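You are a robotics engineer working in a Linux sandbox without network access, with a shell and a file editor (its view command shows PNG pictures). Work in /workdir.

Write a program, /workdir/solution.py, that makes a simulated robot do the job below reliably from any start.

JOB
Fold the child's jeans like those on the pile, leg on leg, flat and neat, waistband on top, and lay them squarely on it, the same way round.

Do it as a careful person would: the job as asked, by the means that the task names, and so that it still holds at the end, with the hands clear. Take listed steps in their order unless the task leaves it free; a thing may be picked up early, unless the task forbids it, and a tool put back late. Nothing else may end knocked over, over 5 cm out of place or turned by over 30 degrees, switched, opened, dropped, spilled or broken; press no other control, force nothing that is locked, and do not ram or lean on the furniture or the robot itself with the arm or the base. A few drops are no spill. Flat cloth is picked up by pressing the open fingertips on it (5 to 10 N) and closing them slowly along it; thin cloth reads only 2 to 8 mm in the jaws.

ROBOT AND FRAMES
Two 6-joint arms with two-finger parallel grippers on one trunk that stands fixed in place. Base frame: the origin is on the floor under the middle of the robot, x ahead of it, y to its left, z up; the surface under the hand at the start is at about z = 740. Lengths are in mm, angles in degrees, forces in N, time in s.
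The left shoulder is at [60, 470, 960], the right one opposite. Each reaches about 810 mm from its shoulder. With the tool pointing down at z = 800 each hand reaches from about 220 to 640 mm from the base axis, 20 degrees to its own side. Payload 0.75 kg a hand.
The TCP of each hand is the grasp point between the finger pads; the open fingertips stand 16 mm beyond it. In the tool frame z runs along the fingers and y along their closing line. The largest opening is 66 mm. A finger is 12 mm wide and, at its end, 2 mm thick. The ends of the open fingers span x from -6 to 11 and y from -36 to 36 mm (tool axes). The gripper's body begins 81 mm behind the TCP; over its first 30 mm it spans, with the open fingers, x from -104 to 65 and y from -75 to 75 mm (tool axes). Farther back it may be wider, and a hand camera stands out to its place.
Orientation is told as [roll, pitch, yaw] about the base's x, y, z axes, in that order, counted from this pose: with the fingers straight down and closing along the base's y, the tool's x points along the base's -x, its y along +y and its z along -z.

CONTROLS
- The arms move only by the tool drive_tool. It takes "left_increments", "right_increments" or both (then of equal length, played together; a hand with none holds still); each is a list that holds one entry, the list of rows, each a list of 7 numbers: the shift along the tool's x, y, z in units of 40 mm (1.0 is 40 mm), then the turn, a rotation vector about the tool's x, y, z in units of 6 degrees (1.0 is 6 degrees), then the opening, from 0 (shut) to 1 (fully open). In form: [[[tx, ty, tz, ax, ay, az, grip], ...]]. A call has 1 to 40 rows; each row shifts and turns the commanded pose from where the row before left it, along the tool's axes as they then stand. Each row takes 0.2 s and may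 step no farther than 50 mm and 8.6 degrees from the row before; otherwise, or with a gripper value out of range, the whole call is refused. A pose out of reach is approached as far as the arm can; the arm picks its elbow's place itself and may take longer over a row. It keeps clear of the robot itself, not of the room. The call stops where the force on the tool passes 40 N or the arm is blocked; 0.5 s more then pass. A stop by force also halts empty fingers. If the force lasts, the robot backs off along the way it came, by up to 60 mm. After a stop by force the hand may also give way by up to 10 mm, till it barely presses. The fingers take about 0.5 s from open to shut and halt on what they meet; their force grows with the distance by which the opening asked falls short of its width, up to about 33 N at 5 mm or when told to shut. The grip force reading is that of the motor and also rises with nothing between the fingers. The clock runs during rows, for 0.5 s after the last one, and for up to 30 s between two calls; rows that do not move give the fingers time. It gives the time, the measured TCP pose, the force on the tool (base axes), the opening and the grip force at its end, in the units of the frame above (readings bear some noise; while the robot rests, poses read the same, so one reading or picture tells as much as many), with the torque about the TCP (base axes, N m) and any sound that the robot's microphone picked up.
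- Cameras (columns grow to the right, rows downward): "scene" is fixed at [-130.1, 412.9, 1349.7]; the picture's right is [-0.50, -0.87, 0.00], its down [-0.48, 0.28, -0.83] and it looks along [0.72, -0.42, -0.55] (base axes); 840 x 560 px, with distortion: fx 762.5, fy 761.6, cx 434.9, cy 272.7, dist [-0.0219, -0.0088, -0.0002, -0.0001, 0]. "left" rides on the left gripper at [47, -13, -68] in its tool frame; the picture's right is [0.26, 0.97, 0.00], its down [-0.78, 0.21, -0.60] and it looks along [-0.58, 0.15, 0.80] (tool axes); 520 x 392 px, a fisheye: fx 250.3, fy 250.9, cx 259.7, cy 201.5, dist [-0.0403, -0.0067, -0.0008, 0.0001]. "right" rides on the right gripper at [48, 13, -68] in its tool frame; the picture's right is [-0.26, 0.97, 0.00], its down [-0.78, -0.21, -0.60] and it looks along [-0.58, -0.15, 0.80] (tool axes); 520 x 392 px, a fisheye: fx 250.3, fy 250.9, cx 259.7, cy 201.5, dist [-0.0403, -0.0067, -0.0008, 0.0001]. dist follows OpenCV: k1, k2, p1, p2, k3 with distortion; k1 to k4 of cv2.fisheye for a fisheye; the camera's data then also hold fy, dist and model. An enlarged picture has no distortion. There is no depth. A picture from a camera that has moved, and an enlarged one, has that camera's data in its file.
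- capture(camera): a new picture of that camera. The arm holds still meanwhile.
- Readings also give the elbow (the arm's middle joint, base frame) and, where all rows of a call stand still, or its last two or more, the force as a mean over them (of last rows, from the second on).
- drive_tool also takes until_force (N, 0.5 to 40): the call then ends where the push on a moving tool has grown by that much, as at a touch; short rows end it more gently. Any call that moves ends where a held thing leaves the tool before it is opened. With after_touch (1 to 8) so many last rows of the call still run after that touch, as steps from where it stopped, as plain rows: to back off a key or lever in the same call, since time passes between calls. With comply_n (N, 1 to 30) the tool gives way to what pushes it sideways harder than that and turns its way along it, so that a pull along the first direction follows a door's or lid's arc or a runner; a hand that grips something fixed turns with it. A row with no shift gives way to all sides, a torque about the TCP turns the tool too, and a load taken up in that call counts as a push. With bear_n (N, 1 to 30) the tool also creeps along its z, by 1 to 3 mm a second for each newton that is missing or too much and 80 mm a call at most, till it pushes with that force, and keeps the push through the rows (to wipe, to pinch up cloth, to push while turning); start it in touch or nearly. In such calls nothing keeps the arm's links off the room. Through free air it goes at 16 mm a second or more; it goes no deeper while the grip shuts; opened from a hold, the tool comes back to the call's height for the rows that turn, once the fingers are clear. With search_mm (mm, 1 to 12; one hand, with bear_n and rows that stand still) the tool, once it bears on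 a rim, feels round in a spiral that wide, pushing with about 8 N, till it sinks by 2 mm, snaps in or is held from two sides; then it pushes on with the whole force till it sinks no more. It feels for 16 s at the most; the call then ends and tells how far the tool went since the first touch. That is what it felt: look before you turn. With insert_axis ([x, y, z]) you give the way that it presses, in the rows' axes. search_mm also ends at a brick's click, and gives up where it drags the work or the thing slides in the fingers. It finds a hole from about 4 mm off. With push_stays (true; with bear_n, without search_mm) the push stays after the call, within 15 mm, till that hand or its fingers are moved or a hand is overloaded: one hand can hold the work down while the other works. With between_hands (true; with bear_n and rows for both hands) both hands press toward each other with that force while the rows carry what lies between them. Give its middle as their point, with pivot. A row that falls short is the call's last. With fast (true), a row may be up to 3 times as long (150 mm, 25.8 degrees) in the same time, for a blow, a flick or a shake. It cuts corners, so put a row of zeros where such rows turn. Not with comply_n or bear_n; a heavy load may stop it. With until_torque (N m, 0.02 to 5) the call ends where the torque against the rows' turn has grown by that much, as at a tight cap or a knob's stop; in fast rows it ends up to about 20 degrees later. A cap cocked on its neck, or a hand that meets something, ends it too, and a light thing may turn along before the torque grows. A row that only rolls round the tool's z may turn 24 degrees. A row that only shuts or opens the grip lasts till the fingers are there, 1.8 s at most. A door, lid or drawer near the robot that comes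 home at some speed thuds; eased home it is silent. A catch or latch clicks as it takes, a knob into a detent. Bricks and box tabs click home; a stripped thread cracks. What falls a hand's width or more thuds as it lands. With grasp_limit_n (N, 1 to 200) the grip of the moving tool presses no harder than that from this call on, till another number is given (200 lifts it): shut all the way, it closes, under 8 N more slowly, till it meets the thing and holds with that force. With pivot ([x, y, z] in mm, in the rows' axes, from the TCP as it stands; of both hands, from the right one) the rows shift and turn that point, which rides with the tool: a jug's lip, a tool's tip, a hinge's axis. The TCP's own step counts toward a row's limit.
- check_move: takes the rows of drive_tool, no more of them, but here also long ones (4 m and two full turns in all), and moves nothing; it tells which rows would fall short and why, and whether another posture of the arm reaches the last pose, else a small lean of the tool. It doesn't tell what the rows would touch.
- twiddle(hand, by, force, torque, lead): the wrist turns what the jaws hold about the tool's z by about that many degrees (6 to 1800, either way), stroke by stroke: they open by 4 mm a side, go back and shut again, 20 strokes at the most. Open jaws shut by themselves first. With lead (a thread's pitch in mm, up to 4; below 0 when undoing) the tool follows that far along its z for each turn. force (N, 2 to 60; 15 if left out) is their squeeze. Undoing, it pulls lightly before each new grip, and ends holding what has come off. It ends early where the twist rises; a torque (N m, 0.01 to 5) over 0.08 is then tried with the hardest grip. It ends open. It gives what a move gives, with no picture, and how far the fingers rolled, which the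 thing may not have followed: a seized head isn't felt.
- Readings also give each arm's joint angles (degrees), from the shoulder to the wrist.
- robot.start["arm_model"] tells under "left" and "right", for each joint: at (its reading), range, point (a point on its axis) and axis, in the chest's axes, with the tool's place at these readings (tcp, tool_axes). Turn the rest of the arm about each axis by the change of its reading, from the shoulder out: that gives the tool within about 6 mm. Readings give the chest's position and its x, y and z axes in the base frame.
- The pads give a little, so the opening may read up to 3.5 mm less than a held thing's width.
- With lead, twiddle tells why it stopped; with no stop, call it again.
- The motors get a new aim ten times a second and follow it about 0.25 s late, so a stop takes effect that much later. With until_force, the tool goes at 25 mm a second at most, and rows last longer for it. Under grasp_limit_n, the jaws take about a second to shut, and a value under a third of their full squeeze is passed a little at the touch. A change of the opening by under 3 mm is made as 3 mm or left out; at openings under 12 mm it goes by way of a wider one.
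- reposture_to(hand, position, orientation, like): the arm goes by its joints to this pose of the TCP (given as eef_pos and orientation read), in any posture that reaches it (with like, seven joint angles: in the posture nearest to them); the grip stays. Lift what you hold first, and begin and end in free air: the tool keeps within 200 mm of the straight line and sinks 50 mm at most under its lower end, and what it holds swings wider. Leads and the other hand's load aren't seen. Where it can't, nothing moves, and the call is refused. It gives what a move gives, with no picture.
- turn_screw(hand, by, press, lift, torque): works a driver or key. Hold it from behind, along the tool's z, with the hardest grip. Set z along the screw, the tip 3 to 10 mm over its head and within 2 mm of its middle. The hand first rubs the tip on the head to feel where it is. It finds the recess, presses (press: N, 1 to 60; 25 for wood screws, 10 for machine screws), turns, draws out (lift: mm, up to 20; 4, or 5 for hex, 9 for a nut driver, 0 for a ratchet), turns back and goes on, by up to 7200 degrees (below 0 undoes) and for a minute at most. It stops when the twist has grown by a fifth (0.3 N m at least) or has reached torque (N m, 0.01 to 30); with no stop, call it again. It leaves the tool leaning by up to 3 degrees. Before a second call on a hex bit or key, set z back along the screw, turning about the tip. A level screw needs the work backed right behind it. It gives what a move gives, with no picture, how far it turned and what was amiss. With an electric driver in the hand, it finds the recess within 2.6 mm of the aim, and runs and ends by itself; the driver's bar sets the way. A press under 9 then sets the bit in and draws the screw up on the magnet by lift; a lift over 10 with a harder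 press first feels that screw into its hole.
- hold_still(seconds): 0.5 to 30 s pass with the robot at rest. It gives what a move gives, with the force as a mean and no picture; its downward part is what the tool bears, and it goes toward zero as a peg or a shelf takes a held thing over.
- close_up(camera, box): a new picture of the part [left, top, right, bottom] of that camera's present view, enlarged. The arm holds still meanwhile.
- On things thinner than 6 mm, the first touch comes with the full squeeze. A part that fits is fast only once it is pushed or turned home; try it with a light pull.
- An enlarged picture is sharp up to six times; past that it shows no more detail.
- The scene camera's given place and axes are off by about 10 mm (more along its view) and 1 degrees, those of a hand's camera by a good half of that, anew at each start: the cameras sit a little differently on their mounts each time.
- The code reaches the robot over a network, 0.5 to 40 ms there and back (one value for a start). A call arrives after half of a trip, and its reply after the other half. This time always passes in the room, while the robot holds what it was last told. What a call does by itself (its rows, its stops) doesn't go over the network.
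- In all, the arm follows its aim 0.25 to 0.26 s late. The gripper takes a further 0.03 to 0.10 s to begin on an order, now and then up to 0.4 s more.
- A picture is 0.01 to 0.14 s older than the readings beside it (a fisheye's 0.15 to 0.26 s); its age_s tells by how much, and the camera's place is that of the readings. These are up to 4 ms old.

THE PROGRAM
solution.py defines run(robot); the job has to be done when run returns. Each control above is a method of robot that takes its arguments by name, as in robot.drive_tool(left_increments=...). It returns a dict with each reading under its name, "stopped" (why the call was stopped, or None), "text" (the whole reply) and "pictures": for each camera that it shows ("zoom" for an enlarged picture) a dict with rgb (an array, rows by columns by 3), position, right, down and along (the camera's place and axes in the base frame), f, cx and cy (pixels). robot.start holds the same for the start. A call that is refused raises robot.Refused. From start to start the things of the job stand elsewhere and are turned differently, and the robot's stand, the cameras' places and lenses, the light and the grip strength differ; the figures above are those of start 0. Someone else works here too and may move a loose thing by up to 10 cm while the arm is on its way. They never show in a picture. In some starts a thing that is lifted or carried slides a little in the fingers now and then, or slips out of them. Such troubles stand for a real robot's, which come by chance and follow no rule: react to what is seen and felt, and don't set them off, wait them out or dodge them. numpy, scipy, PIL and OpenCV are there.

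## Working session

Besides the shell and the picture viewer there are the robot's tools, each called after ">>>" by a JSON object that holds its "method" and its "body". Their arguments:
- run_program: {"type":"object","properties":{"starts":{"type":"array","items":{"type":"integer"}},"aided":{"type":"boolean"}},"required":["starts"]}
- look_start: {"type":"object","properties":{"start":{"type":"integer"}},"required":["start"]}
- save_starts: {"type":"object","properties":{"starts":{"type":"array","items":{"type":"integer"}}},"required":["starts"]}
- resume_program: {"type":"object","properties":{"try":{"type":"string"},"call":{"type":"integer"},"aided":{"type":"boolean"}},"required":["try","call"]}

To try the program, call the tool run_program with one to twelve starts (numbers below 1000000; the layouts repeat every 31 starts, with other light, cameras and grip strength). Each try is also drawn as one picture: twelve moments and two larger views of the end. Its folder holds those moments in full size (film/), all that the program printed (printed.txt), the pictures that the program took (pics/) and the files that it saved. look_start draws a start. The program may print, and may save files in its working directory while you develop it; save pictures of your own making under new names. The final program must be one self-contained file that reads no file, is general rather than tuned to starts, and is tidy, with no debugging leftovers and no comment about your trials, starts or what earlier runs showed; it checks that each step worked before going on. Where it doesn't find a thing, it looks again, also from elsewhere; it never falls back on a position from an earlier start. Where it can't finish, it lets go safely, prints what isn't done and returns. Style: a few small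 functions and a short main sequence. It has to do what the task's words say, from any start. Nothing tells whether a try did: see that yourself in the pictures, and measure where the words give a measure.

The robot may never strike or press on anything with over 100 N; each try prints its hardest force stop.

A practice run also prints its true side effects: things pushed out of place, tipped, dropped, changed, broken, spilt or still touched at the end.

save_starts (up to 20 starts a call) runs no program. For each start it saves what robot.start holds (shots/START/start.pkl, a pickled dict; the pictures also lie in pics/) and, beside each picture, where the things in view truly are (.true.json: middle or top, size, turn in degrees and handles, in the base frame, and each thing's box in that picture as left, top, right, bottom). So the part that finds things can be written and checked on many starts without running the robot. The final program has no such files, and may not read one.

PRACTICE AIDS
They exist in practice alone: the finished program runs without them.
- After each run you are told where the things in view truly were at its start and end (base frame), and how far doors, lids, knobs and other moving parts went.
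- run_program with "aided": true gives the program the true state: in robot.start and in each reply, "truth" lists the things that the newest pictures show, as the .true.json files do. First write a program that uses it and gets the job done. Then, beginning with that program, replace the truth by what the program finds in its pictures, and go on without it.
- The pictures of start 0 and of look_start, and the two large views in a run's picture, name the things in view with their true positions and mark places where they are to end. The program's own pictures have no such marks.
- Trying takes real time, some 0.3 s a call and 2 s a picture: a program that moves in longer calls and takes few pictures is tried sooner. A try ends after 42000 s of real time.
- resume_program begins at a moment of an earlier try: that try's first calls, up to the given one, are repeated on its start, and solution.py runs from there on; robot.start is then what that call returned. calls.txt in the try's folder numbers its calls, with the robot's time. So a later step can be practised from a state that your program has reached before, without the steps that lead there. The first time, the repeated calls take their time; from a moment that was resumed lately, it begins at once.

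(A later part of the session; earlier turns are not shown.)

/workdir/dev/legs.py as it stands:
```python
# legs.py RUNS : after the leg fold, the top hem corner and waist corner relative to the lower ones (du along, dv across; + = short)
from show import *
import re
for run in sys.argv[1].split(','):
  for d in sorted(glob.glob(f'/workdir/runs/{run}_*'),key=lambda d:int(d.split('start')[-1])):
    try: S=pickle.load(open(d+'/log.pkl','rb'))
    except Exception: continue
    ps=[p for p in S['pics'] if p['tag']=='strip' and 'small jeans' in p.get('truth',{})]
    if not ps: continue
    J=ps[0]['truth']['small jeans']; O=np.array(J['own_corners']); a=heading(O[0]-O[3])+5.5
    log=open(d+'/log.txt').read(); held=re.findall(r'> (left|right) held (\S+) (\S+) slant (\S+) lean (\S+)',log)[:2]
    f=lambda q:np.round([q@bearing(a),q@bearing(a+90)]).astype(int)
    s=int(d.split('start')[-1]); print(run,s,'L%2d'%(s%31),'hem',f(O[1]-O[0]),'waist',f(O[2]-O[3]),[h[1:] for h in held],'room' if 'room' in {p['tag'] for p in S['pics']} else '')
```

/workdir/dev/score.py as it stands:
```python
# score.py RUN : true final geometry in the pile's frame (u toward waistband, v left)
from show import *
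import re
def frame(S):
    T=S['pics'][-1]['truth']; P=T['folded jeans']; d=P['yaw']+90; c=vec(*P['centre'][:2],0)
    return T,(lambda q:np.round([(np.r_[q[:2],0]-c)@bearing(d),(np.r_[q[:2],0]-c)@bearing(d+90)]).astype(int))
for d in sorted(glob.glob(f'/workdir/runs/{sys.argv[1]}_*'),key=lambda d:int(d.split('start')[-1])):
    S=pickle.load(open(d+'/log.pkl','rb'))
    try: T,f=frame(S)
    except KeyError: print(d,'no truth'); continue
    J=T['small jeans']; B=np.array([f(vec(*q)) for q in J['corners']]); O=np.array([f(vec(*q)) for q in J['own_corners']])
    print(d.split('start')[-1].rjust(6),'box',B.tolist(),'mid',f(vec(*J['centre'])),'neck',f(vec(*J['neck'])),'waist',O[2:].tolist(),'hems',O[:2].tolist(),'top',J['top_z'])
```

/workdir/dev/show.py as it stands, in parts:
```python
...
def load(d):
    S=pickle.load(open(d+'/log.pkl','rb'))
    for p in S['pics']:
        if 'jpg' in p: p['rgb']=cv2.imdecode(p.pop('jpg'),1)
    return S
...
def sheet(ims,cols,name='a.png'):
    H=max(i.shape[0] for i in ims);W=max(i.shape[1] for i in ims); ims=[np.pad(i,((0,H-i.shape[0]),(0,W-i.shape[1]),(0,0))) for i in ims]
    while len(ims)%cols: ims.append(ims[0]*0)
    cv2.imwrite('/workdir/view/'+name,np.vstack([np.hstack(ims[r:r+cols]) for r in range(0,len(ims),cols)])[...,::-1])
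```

```bash
cd /workdir/dev; python3 score.py 030; python3 legs.py 030; python3 pk.py 030 2030,2991,3022,3053,3084,3000,3031,2978,2989,2977,2996,2988; sed -n '/== room/,/== fold1/p' ../runs/030_start3031/log.txt | cut -c1-210 | head -150
```

```text
  2030 box [[115, 108], [-119, 85], [-114, -73], [127, -58]] mid [11 10] neck [110 103] waist [[123, 7], [110, -11]] hems [[-13, -74], [-11, -74]] top 844.0
  2977 box [[117, 90], [-118, 88], [-122, -70], [119, -61]] mid [7 6] neck [116  89] waist [[115, -18], [102, -27]] hems [[-20, -70], [-23, -62]] top 845.0
  2978 box [[112, -77], [114, 92], [-120, 83], [-122, -76]] mid [ 6 -1] neck [109  85] waist [[119, 1], [101, -29]] hems [[-33, -81], [-30, -85]] top 843.0
  2988 box [[115, -76], [112, 97], [-118, 82], [-115, -76]] mid [10  0] neck [111  92] waist [[124, -5], [103, -23]] hems [[-25, -81], [-23, -78]] top 842.0
  2989 box [[119, -81], [120, 90], [-115, 74], [-116, -83]] mid [10 -5] neck [119  86] waist [[118, -14], [111, -27]] hems [[-22, -88], [-33, -85]] top 849.0
  2991 box [[121, 96], [-119, 84], [-116, -72], [118, -66]] mid [10  6] neck [116  93] waist [[127, -3], [111, -16]] hems [[-16, -80], [-20, -76]] top 845.0
  2996 box [[112, -67], [115, 88], [-125, 82], [-121, -73]] mid [5 1] neck [115  88] waist [[115, -26], [102, -18]] hems [[-24, -73], [-32, -76]] top 858.0
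  3000 box [[110, -88], [97, 92], [-130, 81], [-130, -101]] mid [-5 -8] neck [88 70] waist [[105, 12], [96, -31]] hems [[-23, -100], [-30, -79]] top 846.0
  3022 box [[97, 97], [-137, 80], [-134, -77], [108, -67]] mid [-7  4] neck [93 94] waist [[97, -3], [90, -18]] hems [[-33, -74], [-31, -76]] top 842.0
  3031 box [[117, -88], [111, 85], [-121, 88], [-126, -90]] mid [ 5 -2] neck [99 62] waist [[111, 12], [100, -38]] hems [[-21, -89], [-20, -57]] top 851.0
  3053 box [[105, 91], [-134, 86], [-137, -90], [112, -80]] mid [-6  0] neck [101  77] waist [[103, -2], [95, -33]] hems [[-14, -96], [-32, -50]] top 844.0
  3084 box [[118, 96], [-119, 80], [-117, -76], [125, -67]] mid [11  5] neck [115  92] waist [[120, -6], [112, -19]] hems [[-10, -72], [-15, -72]] top 846.0
030 2030 L15 hem [-20   6] waist [12  6] [('80.6', '130.7', '48.0', '38.0'), ('622.1', '150.7', '-45.0', '33.0')] room
030 2977 L 1 hem [-19  12] waist [6 1] [('84.1', '130.9', '18.0', '9.0'), ('621.7', '162.0', '-45.0', '19.0')] 
030 2978 L 2 hem [-20   3] waist [ 1 14] [('83.8', '127.1', '18.0', '0.0'), ('623.4', '149.1', '-45.0', '13.0')] room
030 2988 L12 hem [-22  -1] waist [1 3] [('84.8', '129.7', '18.0', '0.0'), ('621.2', '164.5', '-45.0', '0.0')] 
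030 2989 L13 hem [-12  12] waist [15 11] [('85.3', '126.5', '18.0', '10.0'), ('617.6', '172.7', '-45.0', '39.0')] 
030 2991 L15 hem [-18   9] waist [11  3] [('81.8', '131.2', '43.0', '42.0'), ('619.2', '153.8', '-45.0', '34.0')] room
030 2996 L20 hem [-25   9] waist [ 5 -7] [('84.1', '128.3', '18.0', '0.0'), ('617.2', '173.6', '-60.0', '41.0')] 
030 3000 L24 hem [-25  35] waist [ 9 32] [('82.2', '122.7', '18.0', '0.0'), ('597.3', '125.1', '-45.0', '4.0')] room
030 3022 L15 hem [-21   6] waist [19  7] [('82.6', '127.3', '48.0', '36.0'), ('618.8', '152.0', '-45.0', '33.0')] room
030 3031 L24 hem [-20  40] waist [10 33] [('83.9', '123.6', '18.0', '0.0'), ('608.2', '130.2', '-45.0', '6.0')] room
030 3053 L15 hem [-13  57] waist [16 25] [('86.5', '126.1', '48.0', '39.0'), ('625.5', '152.8', '-45.0', '35.0')] room
030 3084 L15 hem [-16  11] waist [16  6] [('81.3', '130.6', '43.0', '40.0'), ('620.8', '152.1', '-45.0', '35.0')] room
== room
#25 t=29.5 l goal=[509, 448, 790] off=[1, -2, 3] ang=0 F=[-8, -2, 2] w=66.0
  > edge miss -3.5 bare% 0.3
#27 t=30.5 l goal=[504, 442, 781] off=[5, 1, 5] ang=0 F=[3, 2, 1] w=66.0
#28 t=31.5 l goal=[500, 439, 768] off=[6, 1, 6] ang=1 F=[3, 1, 2] w=66.0
#29 t=32.2 l goal=[500, 439, 765] off=[5, 0, 7] ang=0 F=[0, 2, 4] w=66.0
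#30 t=33.0 l goal=[500, 439, 763] off=[5, 0, 9] ang=0 F=[-5, 1, 7] w=65.3
      truth own [[218, -158, 749], [590, -210, 749], [614, 436, 743], [372, 469, 750]] box [[614, 436], [372, 469], [218, -158], [590, -210]] top 759.0 neck [489.0, 439.0, 742.0]
#31 t=34.7 l goal=[486, 408, 767] off=[8, 12, 5] ang=1 F=[11, 12, 8] w=65.3
      truth own [[218, -158, 749], [590, -210, 749], [602, 433, 758], [376, 467, 750]] box [[602, 433], [376, 467], [218, -158], [590, -210]] top 776.0 neck [478.0, 413.0, 764.0]
#32 t=35.9 l goal=[486, 408, 767] off=[3, 1, 2] ang=0 F=[2, 0, 0] w=1.7
  > left scooped 42.1 0.3 swerve -16.0 w 1.7
      truth own [[240, -124, 749], [580, -169, 749], [608, 476, 752], [371, 509, 751]] box [[608, 476], [371, 509], [240, -124], [580, -169]] top 780.0 neck [485.0, 485.0, 751.0]
#34 t=38.9 l goal=[498, 468, 770] off=[-4, -5, -8] ang=1 F=[-4, 0, -2] w=1.7
      truth own [[240, -124, 749], [580, -170, 749], [611, 477, 744], [371, 509, 750]] box [[611, 477], [371, 509], [240, -124], [580, -170]] top 759.0 neck [485.0, 486.0, 750.0]
#35 t=40.3 l goal=[498, 468, 770] off=[-4, -4, -7] ang=1 F=[-1, 0, 0] w=66.0
#36 t=41.7 l goal=[498, 468, 860] off=[-4, -2, -14] ang=2 F=[-1, 0, -4] w=66.0
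== pile
#37 t=43.6 r goal=[477, -343, 1010] off=[2, 1, -12] ang=2 F=[8, 3, 2] w=66.0
#39 t=45.6 r goal=[483, -365, 1010] off=[2, 0, -12] ang=2 F=[9, 2, 2] w=66.0
  > SEEN pile origin [ 396.6 -348.2] dir 1.2 L 227.2 W 171.9
  > mark 12.9
#41 t=48.2 l goal=[480, 392, 1010] off=[0, 1, 2] ang=0 F=[-10, 2, -3] w=66.0
#41 t=48.2 r goal=[345, -53, 1010] off=[-2, -3, 3] ang=0 F=[-4, -7, -3] w=66.0
#44 t=50.4 l goal=[479, 384, 1010] off=[3, -1, -1] ang=0 F=[6, -1, 3] w=66.0
#44 t=50.4 r goal=[402, -98, 1010] off=[-1, 0, 3] ang=0 F=[-4, -4, -1] w=66.0
  > SEEN jeans origin [492.2 492.5] dir -97.1 L 643.7 W 344.8
== pinch1
#47 t=54.4 l goal=[635, 399, 772] off=[4, -1, 7] ang=1 F=[3, -1, 2] w=66.0
#47 t=54.4 r goal=[585, -171, 772] off=[0, 5, 7] ang=1 F=[4, 2, 3] w=66.0
  > edge miss 1.5 bare% 0.6
  > edge miss 0.5 bare% 0.5
#50 t=55.5 l goal=[633, 401, 749] off=[5, -2, 8] ang=1 F=[2, 0, 2] w=66.0
#50 t=55.5 r goal=[585, -176, 749] off=[0, 6, 8] ang=1 F=[2, 2, 2] w=66.0
#51 t=56.3 l goal=[632, 401, 737] off=[5, -2, 8] ang=1 F=[2, -1, 3] w=66.0
#51 t=56.3 r goal=[585, -177, 737] off=[0, 6, 8] ang=1 F=[2, 1, 2] w=66.0
#52 t=57.1 l goal=[632, 401, 734] off=[6, -2, 11] ang=1 F=[0, -1, 6] w=66.0
#52 t=57.1 r goal=[585, -177, 733] off=[0, 6, 11] ang=1 F=[-8, -4, 8] w=66.0
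#53 t=58.0 l goal=[632, 401, 731] off=[6, -2, 13] ang=1 F=[-3, 0, 7] w=66.0
#53 t=58.0 r goal=[585, -177, 732] off=[0, 6, 12] ang=1 F=[-5, -3, 7] w=66.0
#54 t=58.8 l goal=[632, 401, 730] off=[6, -2, 14] ang=1 F=[-5, 0, 9] w=66.0
#54 t=58.8 r goal=[585, -177, 730] off=[1, 6, 14] ang=1 F=[-7, -4, 7] w=66.0
#55 t=59.5 r goal=[585, -177, 729] off=[1, 6, 15] ang=1 F=[-8, -4, 10] w=66.0
      truth own [[240, -124, 749], [566, -145, 749], [613, 474, 744], [371, 509, 750]] box [[613, 474], [371, 509], [240, -124], [583, -136]] top 759.0 neck [487.0, 486.0, 750.0]
#56 t=62.3 l goal=[588, 393, 730] off=[14, 0, 14] ang=2 F=[13, 0, 11] w=0.0
#56 t=62.3 r goal=[558, -141, 729] off=[12, -1, 15] ang=2 F=[-2, -5, 12] w=3.4
      truth own [[240, -124, 749], [565, -144, 749], [612, 476, 744], [371, 509, 750]] box [[612, 476], [371, 509], [240, -124], [581, -135]] top 759.0 neck [486.0, 486.0, 750.0]
#59 t=64.2 l goal=[635, 399, 772] off=[2, -2, 4] ang=0 F=[-8, 0, 2] w=66.0
  > edge miss 0.5 bare% 0.8
#61 t=65.3 l goal=[633, 401, 752] off=[6, -2, 8] ang=1 F=[3, 0, 2] w=66.0
#62 t=66.2 l goal=[630, 402, 737] off=[6, -2, 8] ang=1 F=[2, -1, 2] w=66.0
#63 t=67.0 l goal=[630, 402, 733] off=[7, -2, 11] ang=1 F=[3, -1, 6] w=66.0
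#64 t=67.7 l goal=[630, 402, 730] off=[7, -2, 14] ang=1 F=[2, 0, 11] w=66.0
      truth own [[240, -124, 749], [563, -143, 749], [613, 474, 744], [371, 509, 750]] box [[613, 474], [371, 509], [240, -124], [553, -157]] top 759.0 neck [487.0, 487.0, 750.0]
#65 t=70.5 l goal=[586, 393, 730] off=[13, 1, 13] ang=2 F=[11, 0, 11] w=0.0
      truth own [[240, -124, 749], [564, -143, 749], [613, 477, 744], [371, 509, 750]] box [[613, 477], [371, 509], [240, -124], [553, -157]] top 759.0 neck [487.0, 487.0, 750.0]
#67 t=72.5 l goal=[635, 399, 772] off=[4, -2, 7] ang=0 F=[0, 0, 2] w=66.0
  > edge miss 1.5 bare% 0.7
#69 t=73.6 l goal=[633, 402, 749] off=[5, -2, 7] ang=1 F=[3, 0, 2] w=66.0
#70 t=74.3 l goal=[632, 401, 738] off=[6, -2, 8] ang=1 F=[2, 0, 2] w=66.0
#71 t=75.1 l goal=[632, 401, 733] off=[6, -2, 12] ang=1 F=[3, 0, 7] w=66.0
#72 t=75.8 l goal=[632, 401, 730] off=[6, -2, 14] ang=1 F=[-4, 0, 9] w=66.0
#73 t=76.5 l goal=[632, 401, 728] off=[7, -2, 16] ang=1 F=[-7, 0, 11] w=66.0
#74 t=79.3 l goal=[588, 393, 728] off=[15, 1, 15] ang=2 F=[13, 0, 12] w=0.0
  > TROUBLE the fingers don't catch the cloth
== back off
      truth own [[240, -124, 749], [557, -143, 749], [614, 476, 744], [371, 509, 751]] box [[614, 476], [371, 509], [240, -124], [573, -134]] top 759.0 neck [488.0, 487.0, 749.0]
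#76 t=80.7 r goal=[558, -141, 749] off=[2, 0, -5] ang=1 F=[10, 5, 4] w=3.4
      truth own [[240, -124, 749], [547, -138, 751], [607, 454, 743], [371, 509, 751]] box [[607, 454], [371, 509], [240, -124], [548, -141]] top 770.0 neck [488.0, 487.0, 749.0]
#77 t=82.4 l goal=[588, 393, 728] off=[14, 1, 16] ang=2 F=[11, 0, 15] w=64.9
#77 t=82.4 r goal=[558, -141, 749] off=[3, 1, -5] ang=1 F=[-1, -2, 0] w=65.6
      truth own [[240, -124, 749], [560, -149, 748], [612, 475, 743], [370, 509, 751]] box [[612, 475], [370, 509], [240, -124], [560, -150]] top 759.0 neck [486.0, 488.0, 750.0]
#78 t=83.7 l goal=[588, 393, 818] off=[-7, 1, -23] ang=2 F=[-2, 0, -4] w=66.0
#78 t=83.7 r goal=[558, -141, 839] off=[-6, -3, -26] ang=3 F=[-1, 0, -4] w=65.6
== survey
#83 t=89.7 l goal=[400, 355, 1020] off=[-2, 0, -4] ang=1 F=[-8, 2, -3] w=66.0
#83 t=89.7 r goal=[400, -360, 1030] off=[-2, 2, -4] ang=1 F=[-8, -1, -2] w=65.6
#86 t=92.0 l goal=[380, 225, 1020] off=[-1, 3, -5] ang=1 F=[-9, 5, -4] w=66.0
#86 t=92.0 r goal=[320, -95, 975] off=[-1, -4, -4] ang=1 F=[-6, -7, -2] w=65.6
#89 t=94.5 l goal=[340, 325, 900] off=[-2, 0, -9] ang=2 F=[5, -3, -1] w=66.0
#89 t=94.5 r goal=[330, -125, 900] off=[-1, -2, -17] ang=2 F=[5, 6, -1] w=65.6
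#92 t=96.7 l goal=[500, 425, 900] off=[-4, 0, -5] ang=1 F=[-7, 2, -2] w=66.0
#92 t=96.7 r goal=[480, -205, 900] off=[-4, 0, -6] ang=1 F=[-7, -4, -2] w=65.6
#95 t=101.6 l goal=[540, 275, 870] off=[-3, 2, -6] ang=1 F=[-8, 3, 0] w=66.0
#95 t=101.6 r goal=[470, -95, 900] off=[-1, -3, -7] ang=1 F=[-9, -9, -2] w=65.6
#98 t=104.4 l goal=[520, 355, 850] off=[-4, 1, -20] ang=2 F=[8, -2, -2] w=66.0
#98 t=104.4 r goal=[540, -125, 870] off=[-6, -2, -29] ang=3 F=[8, 8, 0] w=65.6
  > misfit [3 6 3 8 4 5 7 8 6 9 8 8 5 5] {'left': array([ 0.3,  0.3, -0.6, -1.2, -0.7,  0.8]), 'right': array([-0.3,  0.3, -0.7,  0.7,  0. ,  0.4])}
== pile
#101 t=110.2 r goal=[475, -340, 1010] off=[-1, 2, -23] ang=3 F=[-1, 0, -4] w=65.6
#103 t=112.2 r goal=[481, -362, 1010] off=[1, 0, -18] ang=2 F=[10, 4, 2] w=65.6
  > SEEN pile origin [ 398.4 -349.2] dir 1.8 L 227.9 W 171.8
  > mark 10.7
  > SEEN jeans origin [494.2 496.3] dir -96.9 L 643.7 W 346.9
  > wall 650.0
  > bulk gap 56.2
  > bulk gap 146.1
  > bulk gap 78.5
== pinch1
#105 t=116.9 l goal=[633, 404, 772] off=[-2, -1, -4] ang=1 F=[-1, 0, 2] w=66.0
#105 t=116.9 r goal=[570, -156, 772] off=[-1, -3, -4] ang=0 F=[3, 2, 2] w=65.6
  > edge miss 2.5 bare% 0.6
  > edge miss -4.5 bare% 1.4
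#108 t=118.0 l goal=[637, 405, 761] off=[-6, 0, -9] ang=2 F=[-12, 2, 1] w=66.0
#108 t=118.0 r goal=[568, -149, 760] off=[-4, -5, -8] ang=1 F=[-9, -6, 2] w=65.6
#109 t=118.7 l goal=[642, 405, 755] off=[-5, 0, -9] ang=1 F=[-14, 1, 2] w=66.0
#109 t=118.7 r goal=[572, -147, 753] off=[-4, -4, -9] ang=1 F=[-13, -8, 1] w=65.6
#110 t=119.5 l goal=[642, 405, 750] off=[-6, 0, -7] ang=2 F=[-12, 1, 3] w=66.0
#110 t=119.5 r goal=[572, -147, 749] off=[-4, -4, -5] ang=1 F=[-6, -3, 4] w=65.6
#111 t=120.2 l goal=[642, 405, 746] off=[-5, 0, -4] ang=1 F=[-13, 1, 6] w=66.0
#111 t=120.2 r goal=[572, -147, 746] off=[-3, -4, -2] ang=1 F=[-8, -4, 5] w=65.6
#112 t=121.0 l goal=[642, 405, 744] off=[-4, 0, -2] ang=1 F=[-13, 1, 6] w=66.0
#112 t=121.0 r goal=[572, -147, 743] off=[-2, -3, 0] ang=1 F=[-11, -7, 9] w=65.6
#113 t=121.8 l goal=[642, 405, 742] off=[-3, 0, 0] ang=1 F=[-10, 1, 9] w=66.0
#114 t=122.6 r goal=[572, -147, 742] off=[-1, -2, 2] ang=0 F=[-6, -6, 8] w=65.6
      truth own [[240, -124, 749], [548, -122, 749], [612, 470, 743], [371, 509, 751]] box [[612, 470], [371, 509], [240, -124], [574, -110]] top 761.0 neck [487.0, 488.0, 749.0]
#115 t=125.4 l goal=[598, 396, 742] off=[5, 3, 0] ang=1 F=[12, -1, 10] w=7.1
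#115 t=125.4 r goal=[544, -111, 742] off=[9, -9, 2] ang=1 F=[8, 1, 11] w=5.4
== fold1
```

View /workdir/view/a.png

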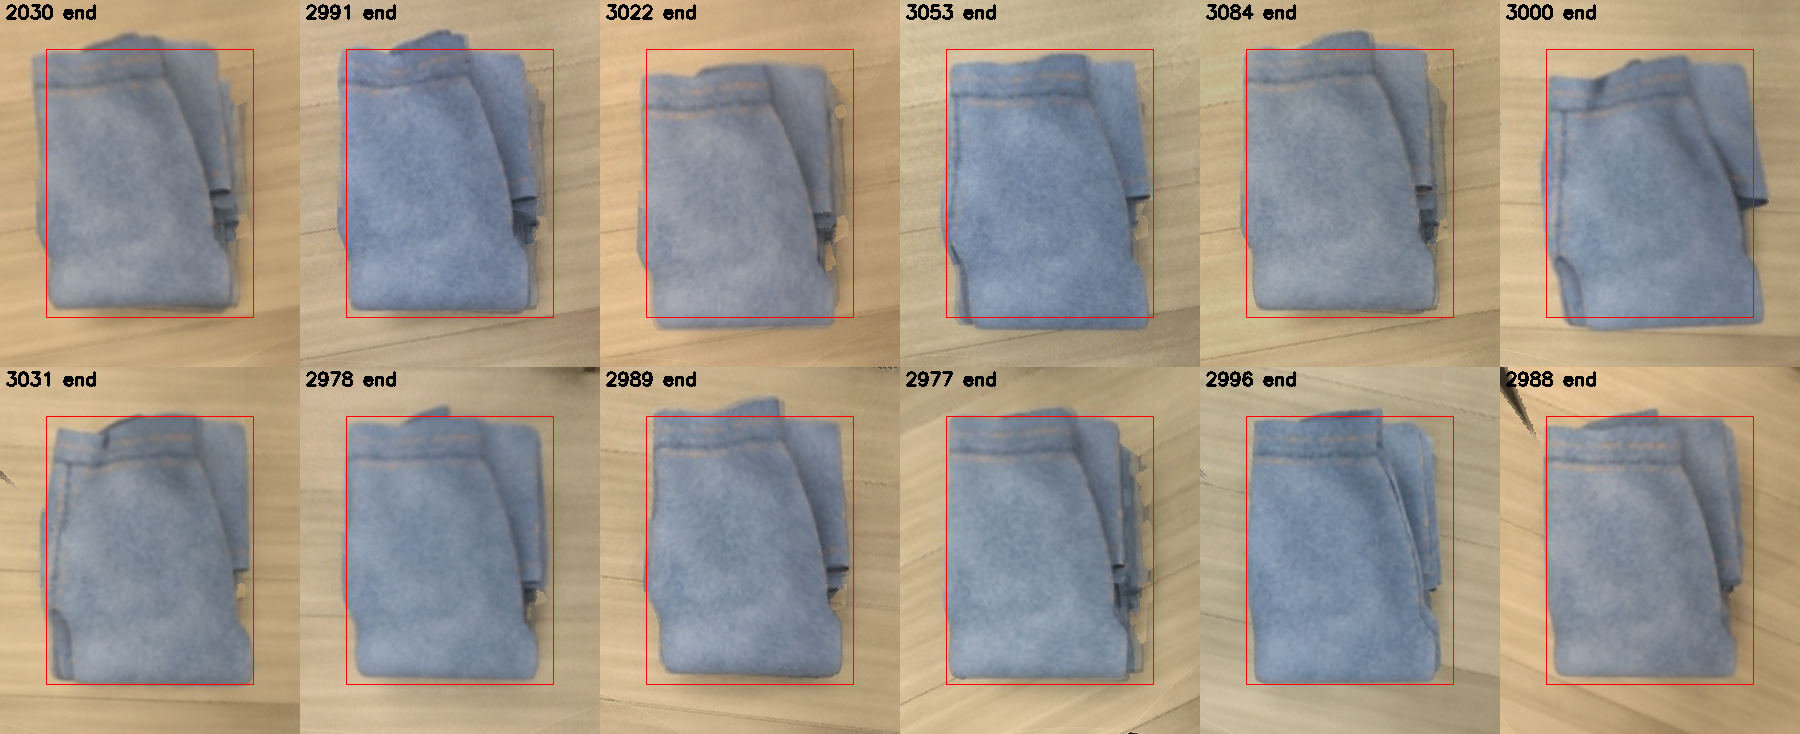

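```bash
cd /workdir/dev; cat raw.py; grep -h "bulk gap" ../runs/030_start{3000,2978,3053}/log.txt ../runs/027_start2002/log.txt | tr '\n' ' '; echo; for s in 030_start3053 030_start3022 030_start2978 027_start2002; do echo $s; sed -n '/== pinch1/,/== strip/p' ../runs/$s/log.txt | cut -c1-150 | tail -n +6 | head -24; done
```

```text
# raw.py RUN tag idx[,idx] cols W [starts] [crop x0,y0,x1,y1]
from show import *
run,tag,idx,cols,W=sys.argv[1:6]; W=int(W)
ds=sorted(glob.glob(f'/workdir/runs/{run}_*'),key=lambda d:int(''.join(c for c in d.split('start')[-1] if c.isdigit()) or 0))
if len(sys.argv)>6 and sys.argv[6]!='all': ds=[d for s in sys.argv[6].split(',') for d in ds if d.split('start')[-1]==s]
crop=[int(c) for c in sys.argv[7].split(',')] if len(sys.argv)>7 else None
ims=[]
for d in ds:
    S=load(d)
    ps=[p for p in S['pics'] if p['tag'] in tag.split(',')]
    for i in idx.split(','):
        if int(i)>=len(ps) or not ps: ims.append(np.zeros((10,10,3),np.uint8)); continue
        im=ps[int(i)]['rgb'].astype(np.float32); im=np.clip(im*165/np.percentile(im.mean(2),90),0,255).astype(np.uint8)
        if crop: im=im[crop[1]:crop[3],crop[0]:crop[2]]
        im=cv2.resize(im,(W,W*im.shape[0]//im.shape[1]),interpolation=cv2.INTER_CUBIC)
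        cv2.putText(im,d.split('start')[-1]+' '+ps[int(i)]['tag']+' '+i,(5,15),0,0.5,(255,255,0),1); ims.append(im)
sheet(ims,int(cols))
  > bulk gap 13.0   > bulk gap 60.1   > bulk gap 150.2   > bulk gap 83.4   > bulk gap 20.9   > bulk gap 52.3   > bulk gap 77.2   > bulk gap 0.8   > bulk gap 31.9   > bulk gap 84.4   > bulk gap 46.3 
030_start3053
#51 t=53.8 l goal=[730, 394, 756] off=[0, 0, 3] ang=0 F=[-8, -1, 2] w=66.0
#51 t=53.8 r goal=[704, -201, 752] off=[-3, 4, 2] ang=1 F=[-10, -2, 3] w=66.0
#52 t=54.9 l goal=[728, 394, 742] off=[2, 0, 6] ang=0 F=[-11, -1, 5] w=66.0
#52 t=54.9 r goal=[703, -200, 743] off=[-2, 4, 3] ang=1 F=[-11, -3, 3] w=66.0
#53 t=55.6 l goal=[728, 394, 739] off=[3, 0, 9] ang=0 F=[-11, -1, 6] w=66.0
#53 t=55.6 r goal=[703, -200, 740] off=[-1, 4, 6] ang=1 F=[-10, -4, 5] w=66.0
      truth own [[354, -166, 749], [691, -201, 748], [718, 443, 745], [470, 470, 750]] box [[718, 443], [470, 470], [354, -166], [691, -201]] top 759.
#54 t=56.3 l goal=[728, 394, 736] off=[4, -1, 11] ang=0 F=[-6, 0, 6] w=66.0
#54 t=56.3 r goal=[703, -200, 737] off=[0, 5, 9] ang=1 F=[-11, -3, 6] w=66.0
#55 t=57.1 l goal=[728, 394, 734] off=[4, -1, 14] ang=1 F=[-11, 0, 8] w=66.0
#55 t=57.1 r goal=[703, -200, 734] off=[2, 6, 11] ang=1 F=[-10, -3, 8] w=66.0
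#56 t=57.8 l goal=[728, 394, 731] off=[5, -1, 16] ang=1 F=[-10, 1, 10] w=66.0
#56 t=57.8 r goal=[703, -200, 733] off=[2, 6, 13] ang=1 F=[-4, -1, 7] w=66.0
#57 t=58.5 r goal=[703, -200, 731] off=[3, 6, 15] ang=1 F=[-3, -1, 8] w=66.0
#58 t=59.3 r goal=[703, -200, 730] off=[3, 6, 16] ang=1 F=[-9, -4, 9] w=66.0
      truth own [[354, -166, 749], [677, -177, 749], [718, 420, 744], [473, 470, 751]] box [[718, 420], [473, 470], [354, -166], [694, -168]] top 759.
#59 t=62.1 l goal=[695, 363, 731] off=[12, 6, 16] ang=2 F=[10, 2, 8] w=2.2
#59 t=62.1 r goal=[675, -166, 730] off=[12, -2, 16] ang=2 F=[11, 1, 8] w=3.3
== fold1
  > left held 86.5 126.1 slant 48.0 lean 39.0
  > right held 625.5 152.8 slant -45.0 lean 35.0
      truth own [[314, -160, 748], [360, -144, 757], [516, 385, 800], [473, 467, 751]] box [[593, 445], [473, 467], [314, -160], [432, -176]] top 800.
#62 t=67.8 l goal=[475, 396, 765] off=[0, -2, -1] ang=1 F=[4, -2, -1] w=2.1
#62 t=67.8 r goal=[369, -141, 760] off=[-2, 4, -7] ang=1 F=[7, 6, -2] w=2.9
030_start3022
#50 t=52.9 l goal=[723, 399, 750] off=[4, -5, 5] ang=0 F=[-2, 0, 2] w=65.7
#50 t=52.9 r goal=[695, -196, 750] off=[-4, 4, 2] ang=1 F=[-11, -3, 3] w=65.9
#51 t=53.6 l goal=[724, 399, 740] off=[3, -6, 8] ang=0 F=[-6, 0, 5] w=65.7
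#51 t=53.6 r goal=[697, -198, 744] off=[-3, 6, 4] ang=1 F=[-12, -4, 3] w=65.9
#52 t=54.3 l goal=[724, 399, 737] off=[4, -6, 10] ang=1 F=[-11, 0, 8] w=65.8
#52 t=54.3 r goal=[697, -198, 740] off=[-2, 6, 7] ang=1 F=[-8, -3, 5] w=65.9
      truth own [[354, -165, 749], [693, -200, 749], [717, 445, 745], [471, 471, 750]] box [[717, 445], [471, 471], [354, -165], [693, -200]] top 759.
#53 t=55.0 l goal=[724, 399, 735] off=[4, -6, 12] ang=1 F=[-5, 0, 6] w=65.8
#53 t=55.0 r goal=[697, -198, 737] off=[0, 7, 9] ang=1 F=[-12, -4, 7] w=65.9
#54 t=55.8 l goal=[724, 399, 733] off=[5, -6, 14] ang=1 F=[-7, 0, 8] w=65.9
#54 t=55.8 r goal=[697, -198, 736] off=[1, 7, 11] ang=1 F=[-10, -4, 8] w=65.9
#55 t=56.7 l goal=[724, 399, 731] off=[6, -6, 16] ang=1 F=[-8, 0, 8] w=65.9
#55 t=56.7 r goal=[697, -198, 734] off=[1, 7, 12] ang=1 F=[-6, -2, 6] w=65.9
#56 t=57.5 r goal=[697, -198, 732] off=[2, 8, 14] ang=2 F=[-7, -4, 9] w=65.9
      truth own [[354, -165, 749], [675, -173, 748], [719, 425, 744], [472, 471, 750]] box [[719, 425], [472, 471], [354, -165], [699, -161]] top 761.
#57 t=60.2 l goal=[690, 369, 731] off=[14, 4, 16] ang=2 F=[11, 2, 8] w=2.2
#57 t=60.2 r goal=[669, -163, 732] off=[10, -2, 14] ang=2 F=[12, 2, 8] w=3.1
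== fold1
  > left held 82.6 127.3 slant 48.0 lean 36.0
  > right held 618.8 152.0 slant -45.0 lean 33.0
      truth own [[342, -163, 748], [358, -140, 755], [507, 407, 802], [473, 470, 751]] box [[590, 454], [473, 470], [342, -163], [449, -174]] top 802.
#60 t=65.9 l goal=[468, 398, 765] off=[3, -4, 4] ang=0 F=[3, -2, 0] w=2.2
#60 t=65.9 r goal=[363, -136, 760] off=[-1, 0, -6] ang=1 F=[6, 6, -1] w=2.7
      truth own [[341, -164, 748], [358, -140, 758], [502, 411, 798], [473, 470, 751]] box [[590, 454], [473, 470], [341, -164], [449, -174]] top 798.
030_start2978
#50 t=52.9 l goal=[572, 435, 750] off=[5, 0, 6] ang=1 F=[3, -1, 2] w=66.0
#50 t=52.9 r goal=[592, -144, 750] off=[0, 6, 8] ang=1 F=[2, 2, 3] w=66.0
#51 t=53.8 l goal=[571, 435, 739] off=[5, 0, 6] ang=1 F=[2, 0, 2] w=66.0
#51 t=53.8 r goal=[591, -145, 737] off=[0, 6, 8] ang=1 F=[2, 1, 2] w=66.0
#52 t=54.5 l goal=[571, 435, 735] off=[5, 0, 8] ang=1 F=[0, 0, 6] w=66.0
#52 t=54.5 r goal=[591, -145, 733] off=[1, 6, 10] ang=1 F=[-2, 0, 3] w=66.0
#53 t=55.2 l goal=[571, 435, 733] off=[5, 0, 10] ang=1 F=[-2, 0, 8] w=66.0
#53 t=55.2 r goal=[591, -145, 730] off=[1, 7, 13] ang=1 F=[-5, -3, 7] w=66.0
#54 t=56.0 r goal=[591, -145, 728] off=[1, 7, 15] ang=1 F=[-7, -5, 9] w=66.0
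      truth own [[244, -138, 749], [563, -117, 749], [544, 498, 746], [295, 507, 750]] box [[579, -108], [544, 498], [295, 507], [244, -138]] top 759.
#55 t=58.7 l goal=[529, 421, 733] off=[11, 2, 9] ang=1 F=[10, 1, 10] w=2.5
#55 t=58.7 r goal=[559, -113, 728] off=[13, 0, 15] ang=2 F=[11, 3, 12] w=3.1
== fold1
  > left held 83.8 127.1 slant 18.0 lean 0.0
  > right held 623.4 149.1 slant -45.0 lean 13.0
      truth own [[243, -138, 747], [255, -116, 761], [311, 501, 774], [295, 507, 749]] box [[417, 504], [295, 507], [243, -138], [351, -135]] top 794.
#58 t=64.4 l goal=[306, 428, 765] off=[7, -3, 6] ang=1 F=[1, -3, 2] w=2.2
#58 t=64.4 r goal=[259, -118, 760] off=[2, 1, -4] ang=1 F=[3, 8, -2] w=2.8
      truth own [[242, -138, 748], [252, -116, 766], [310, 503, 770], [295, 507, 749]] box [[418, 504], [295, 507], [242, -138], [351, -135]] top 790.
#59 t=65.1 l goal=[300, 430, 759] off=[8, -2, 5] ang=1 F=[1, -5, 2] w=2.5
#59 t=65.1 r goal=[257, -119, 764] off=[2, 1, -4] ang=1 F=[3, 8, -3] w=2.8
      truth own [[242, -137, 748], [245, -117, 764], [308, 506, 769], [294, 507, 749]] box [[419, 505], [294, 507], [242, -137], [351, -135]] top 770.
#62 t=67.4 l goal=[300, 430, 759] off=[6, 0, 4] ang=1 F=[1, 0, 2] w=65.7
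#62 t=67.4 r goal=[257, -119, 764] off=[2, 2, -4] ang=1 F=[-1, 1, 0] w=65.4
027_start2002
#28 t=31.5 l goal=[599, 330, 749] off=[3, -2, 8] ang=1 F=[2, 0, 2] w=66.0
#28 t=31.5 r goal=[552, -247, 751] off=[3, 2, 6] ang=1 F=[2, 1, 2] w=66.0
#29 t=32.2 l goal=[600, 330, 738] off=[0, -1, 6] ang=0 F=[-6, 3, 5] w=66.0
#29 t=32.2 r goal=[551, -246, 740] off=[2, 2, 6] ang=1 F=[2, 0, 2] w=66.0
#30 t=32.9 l goal=[600, 330, 735] off=[0, -2, 9] ang=0 F=[-11, 3, 7] w=66.0
#30 t=32.9 r goal=[551, -246, 735] off=[2, 3, 6] ang=1 F=[0, 0, 3] w=66.0
#31 t=33.6 l goal=[600, 330, 733] off=[1, -2, 10] ang=0 F=[-11, 3, 8] w=66.0
#31 t=33.6 r goal=[551, -246, 732] off=[2, 3, 9] ang=1 F=[-3, -1, 6] w=66.0
#32 t=34.4 l goal=[600, 330, 732] off=[2, -2, 12] ang=0 F=[-12, 3, 10] w=66.0
#32 t=34.4 r goal=[551, -246, 729] off=[3, 3, 11] ang=1 F=[-6, -4, 9] w=66.0
      truth own [[186, -190, 749], [540, -208, 749], [584, 398, 749], [337, 438, 751]] box [[584, 398], [337, 438], [186, -190], [557, -201]] top 761.
#33 t=37.1 l goal=[556, 322, 732] off=[11, 1, 11] ang=2 F=[11, -3, 11] w=2.6
#33 t=37.1 r goal=[524, -210, 729] off=[11, -2, 12] ang=2 F=[8, 1, 12] w=3.3
== fold1
  > left held 85.6 125.9 slant 18.0 lean 0.0
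  > right held 623.6 160.0 slant -45.0 lean 0.0
      truth own [[186, -190, 748], [212, -166, 771], [343, 427, 776], [339, 438, 749]] box [[455, 420], [339, 438], [186, -190], [293, -205]] top 796.
#36 t=43.2 l goal=[336, 356, 765] off=[6, -4, 8] ang=1 F=[1, -2, 1] w=2.3
#36 t=43.2 r goal=[210, -176, 760] off=[1, 4, 5] ang=1 F=[-2, -1, 1] w=3.0
      truth own [[187, -190, 748], [212, -168, 767], [342, 428, 772], [339, 438, 748]] box [[456, 420], [339, 438], [187, -190], [294, -205]] top 793.
#37 t=44.0 l goal=[330, 360, 757] off=[6, -5, 7] ang=1 F=[0, -3, 3] w=2.3
#37 t=44.0 r goal=[210, -180, 755] off=[1, 5, 5] ang=1 F=[-4, 0, 1] w=3.0
      truth own [[189, -190, 749], [199, -176, 767], [335, 428, 769], [340, 436, 749]] box [[456, 417], [340, 436], [189, -190], [295, -203]] top 776.
#40 t=45.2 l goal=[330, 360, 757] off=[6, -3, 6] ang=1 F=[0, -1, 3] w=65.7
```

```bash
cd /workdir/dev; cat > pv.py <<'E'
# pv.py hand cols W run_start... : pinch pictures (hover, shut, end of fold) of one hand
from show import *
hand,cols,W=sys.argv[1],int(sys.argv[2]),int(sys.argv[3]); ims=[]
for d in sys.argv[4:]:
    S=load('/workdir/runs/'+d); ps=[p for p in S['pics'] if p['hand']==hand and p['tag']=='pinch1']; ps=ps[:2]+(ps[-1:] if len(ps)>2 else [])+[p for p in S['pics'] if p['hand']==hand and p['tag']=='fold1'][:1]+[p for p in S['pics'] if p['hand']==hand and p['tag']=='strip'][:1]
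    for p in ps[:cols]+[None]*(cols-len(ps)):
        if p is None: ims.append(ims[-1]*0); continue
        im=p['rgb'][30:330,60:460]; im=np.clip(im*(190/np.percentile(im,92)),0,255).astype(np.uint8); im=cv2.resize(im,(W,W*3//4),interpolation=cv2.INTER_CUBIC); cv2.putText(im,d[9:]+' '+p['tag'],(5,18),0,.55,(255,255,0),2); ims.append(im)
sheet(ims,cols)
E
python3 pv.py left 5 380 030_start3031 030_start3000 030_start3053 030_start3022 030_start2978 030_start2988
```

```text
(no output)
```

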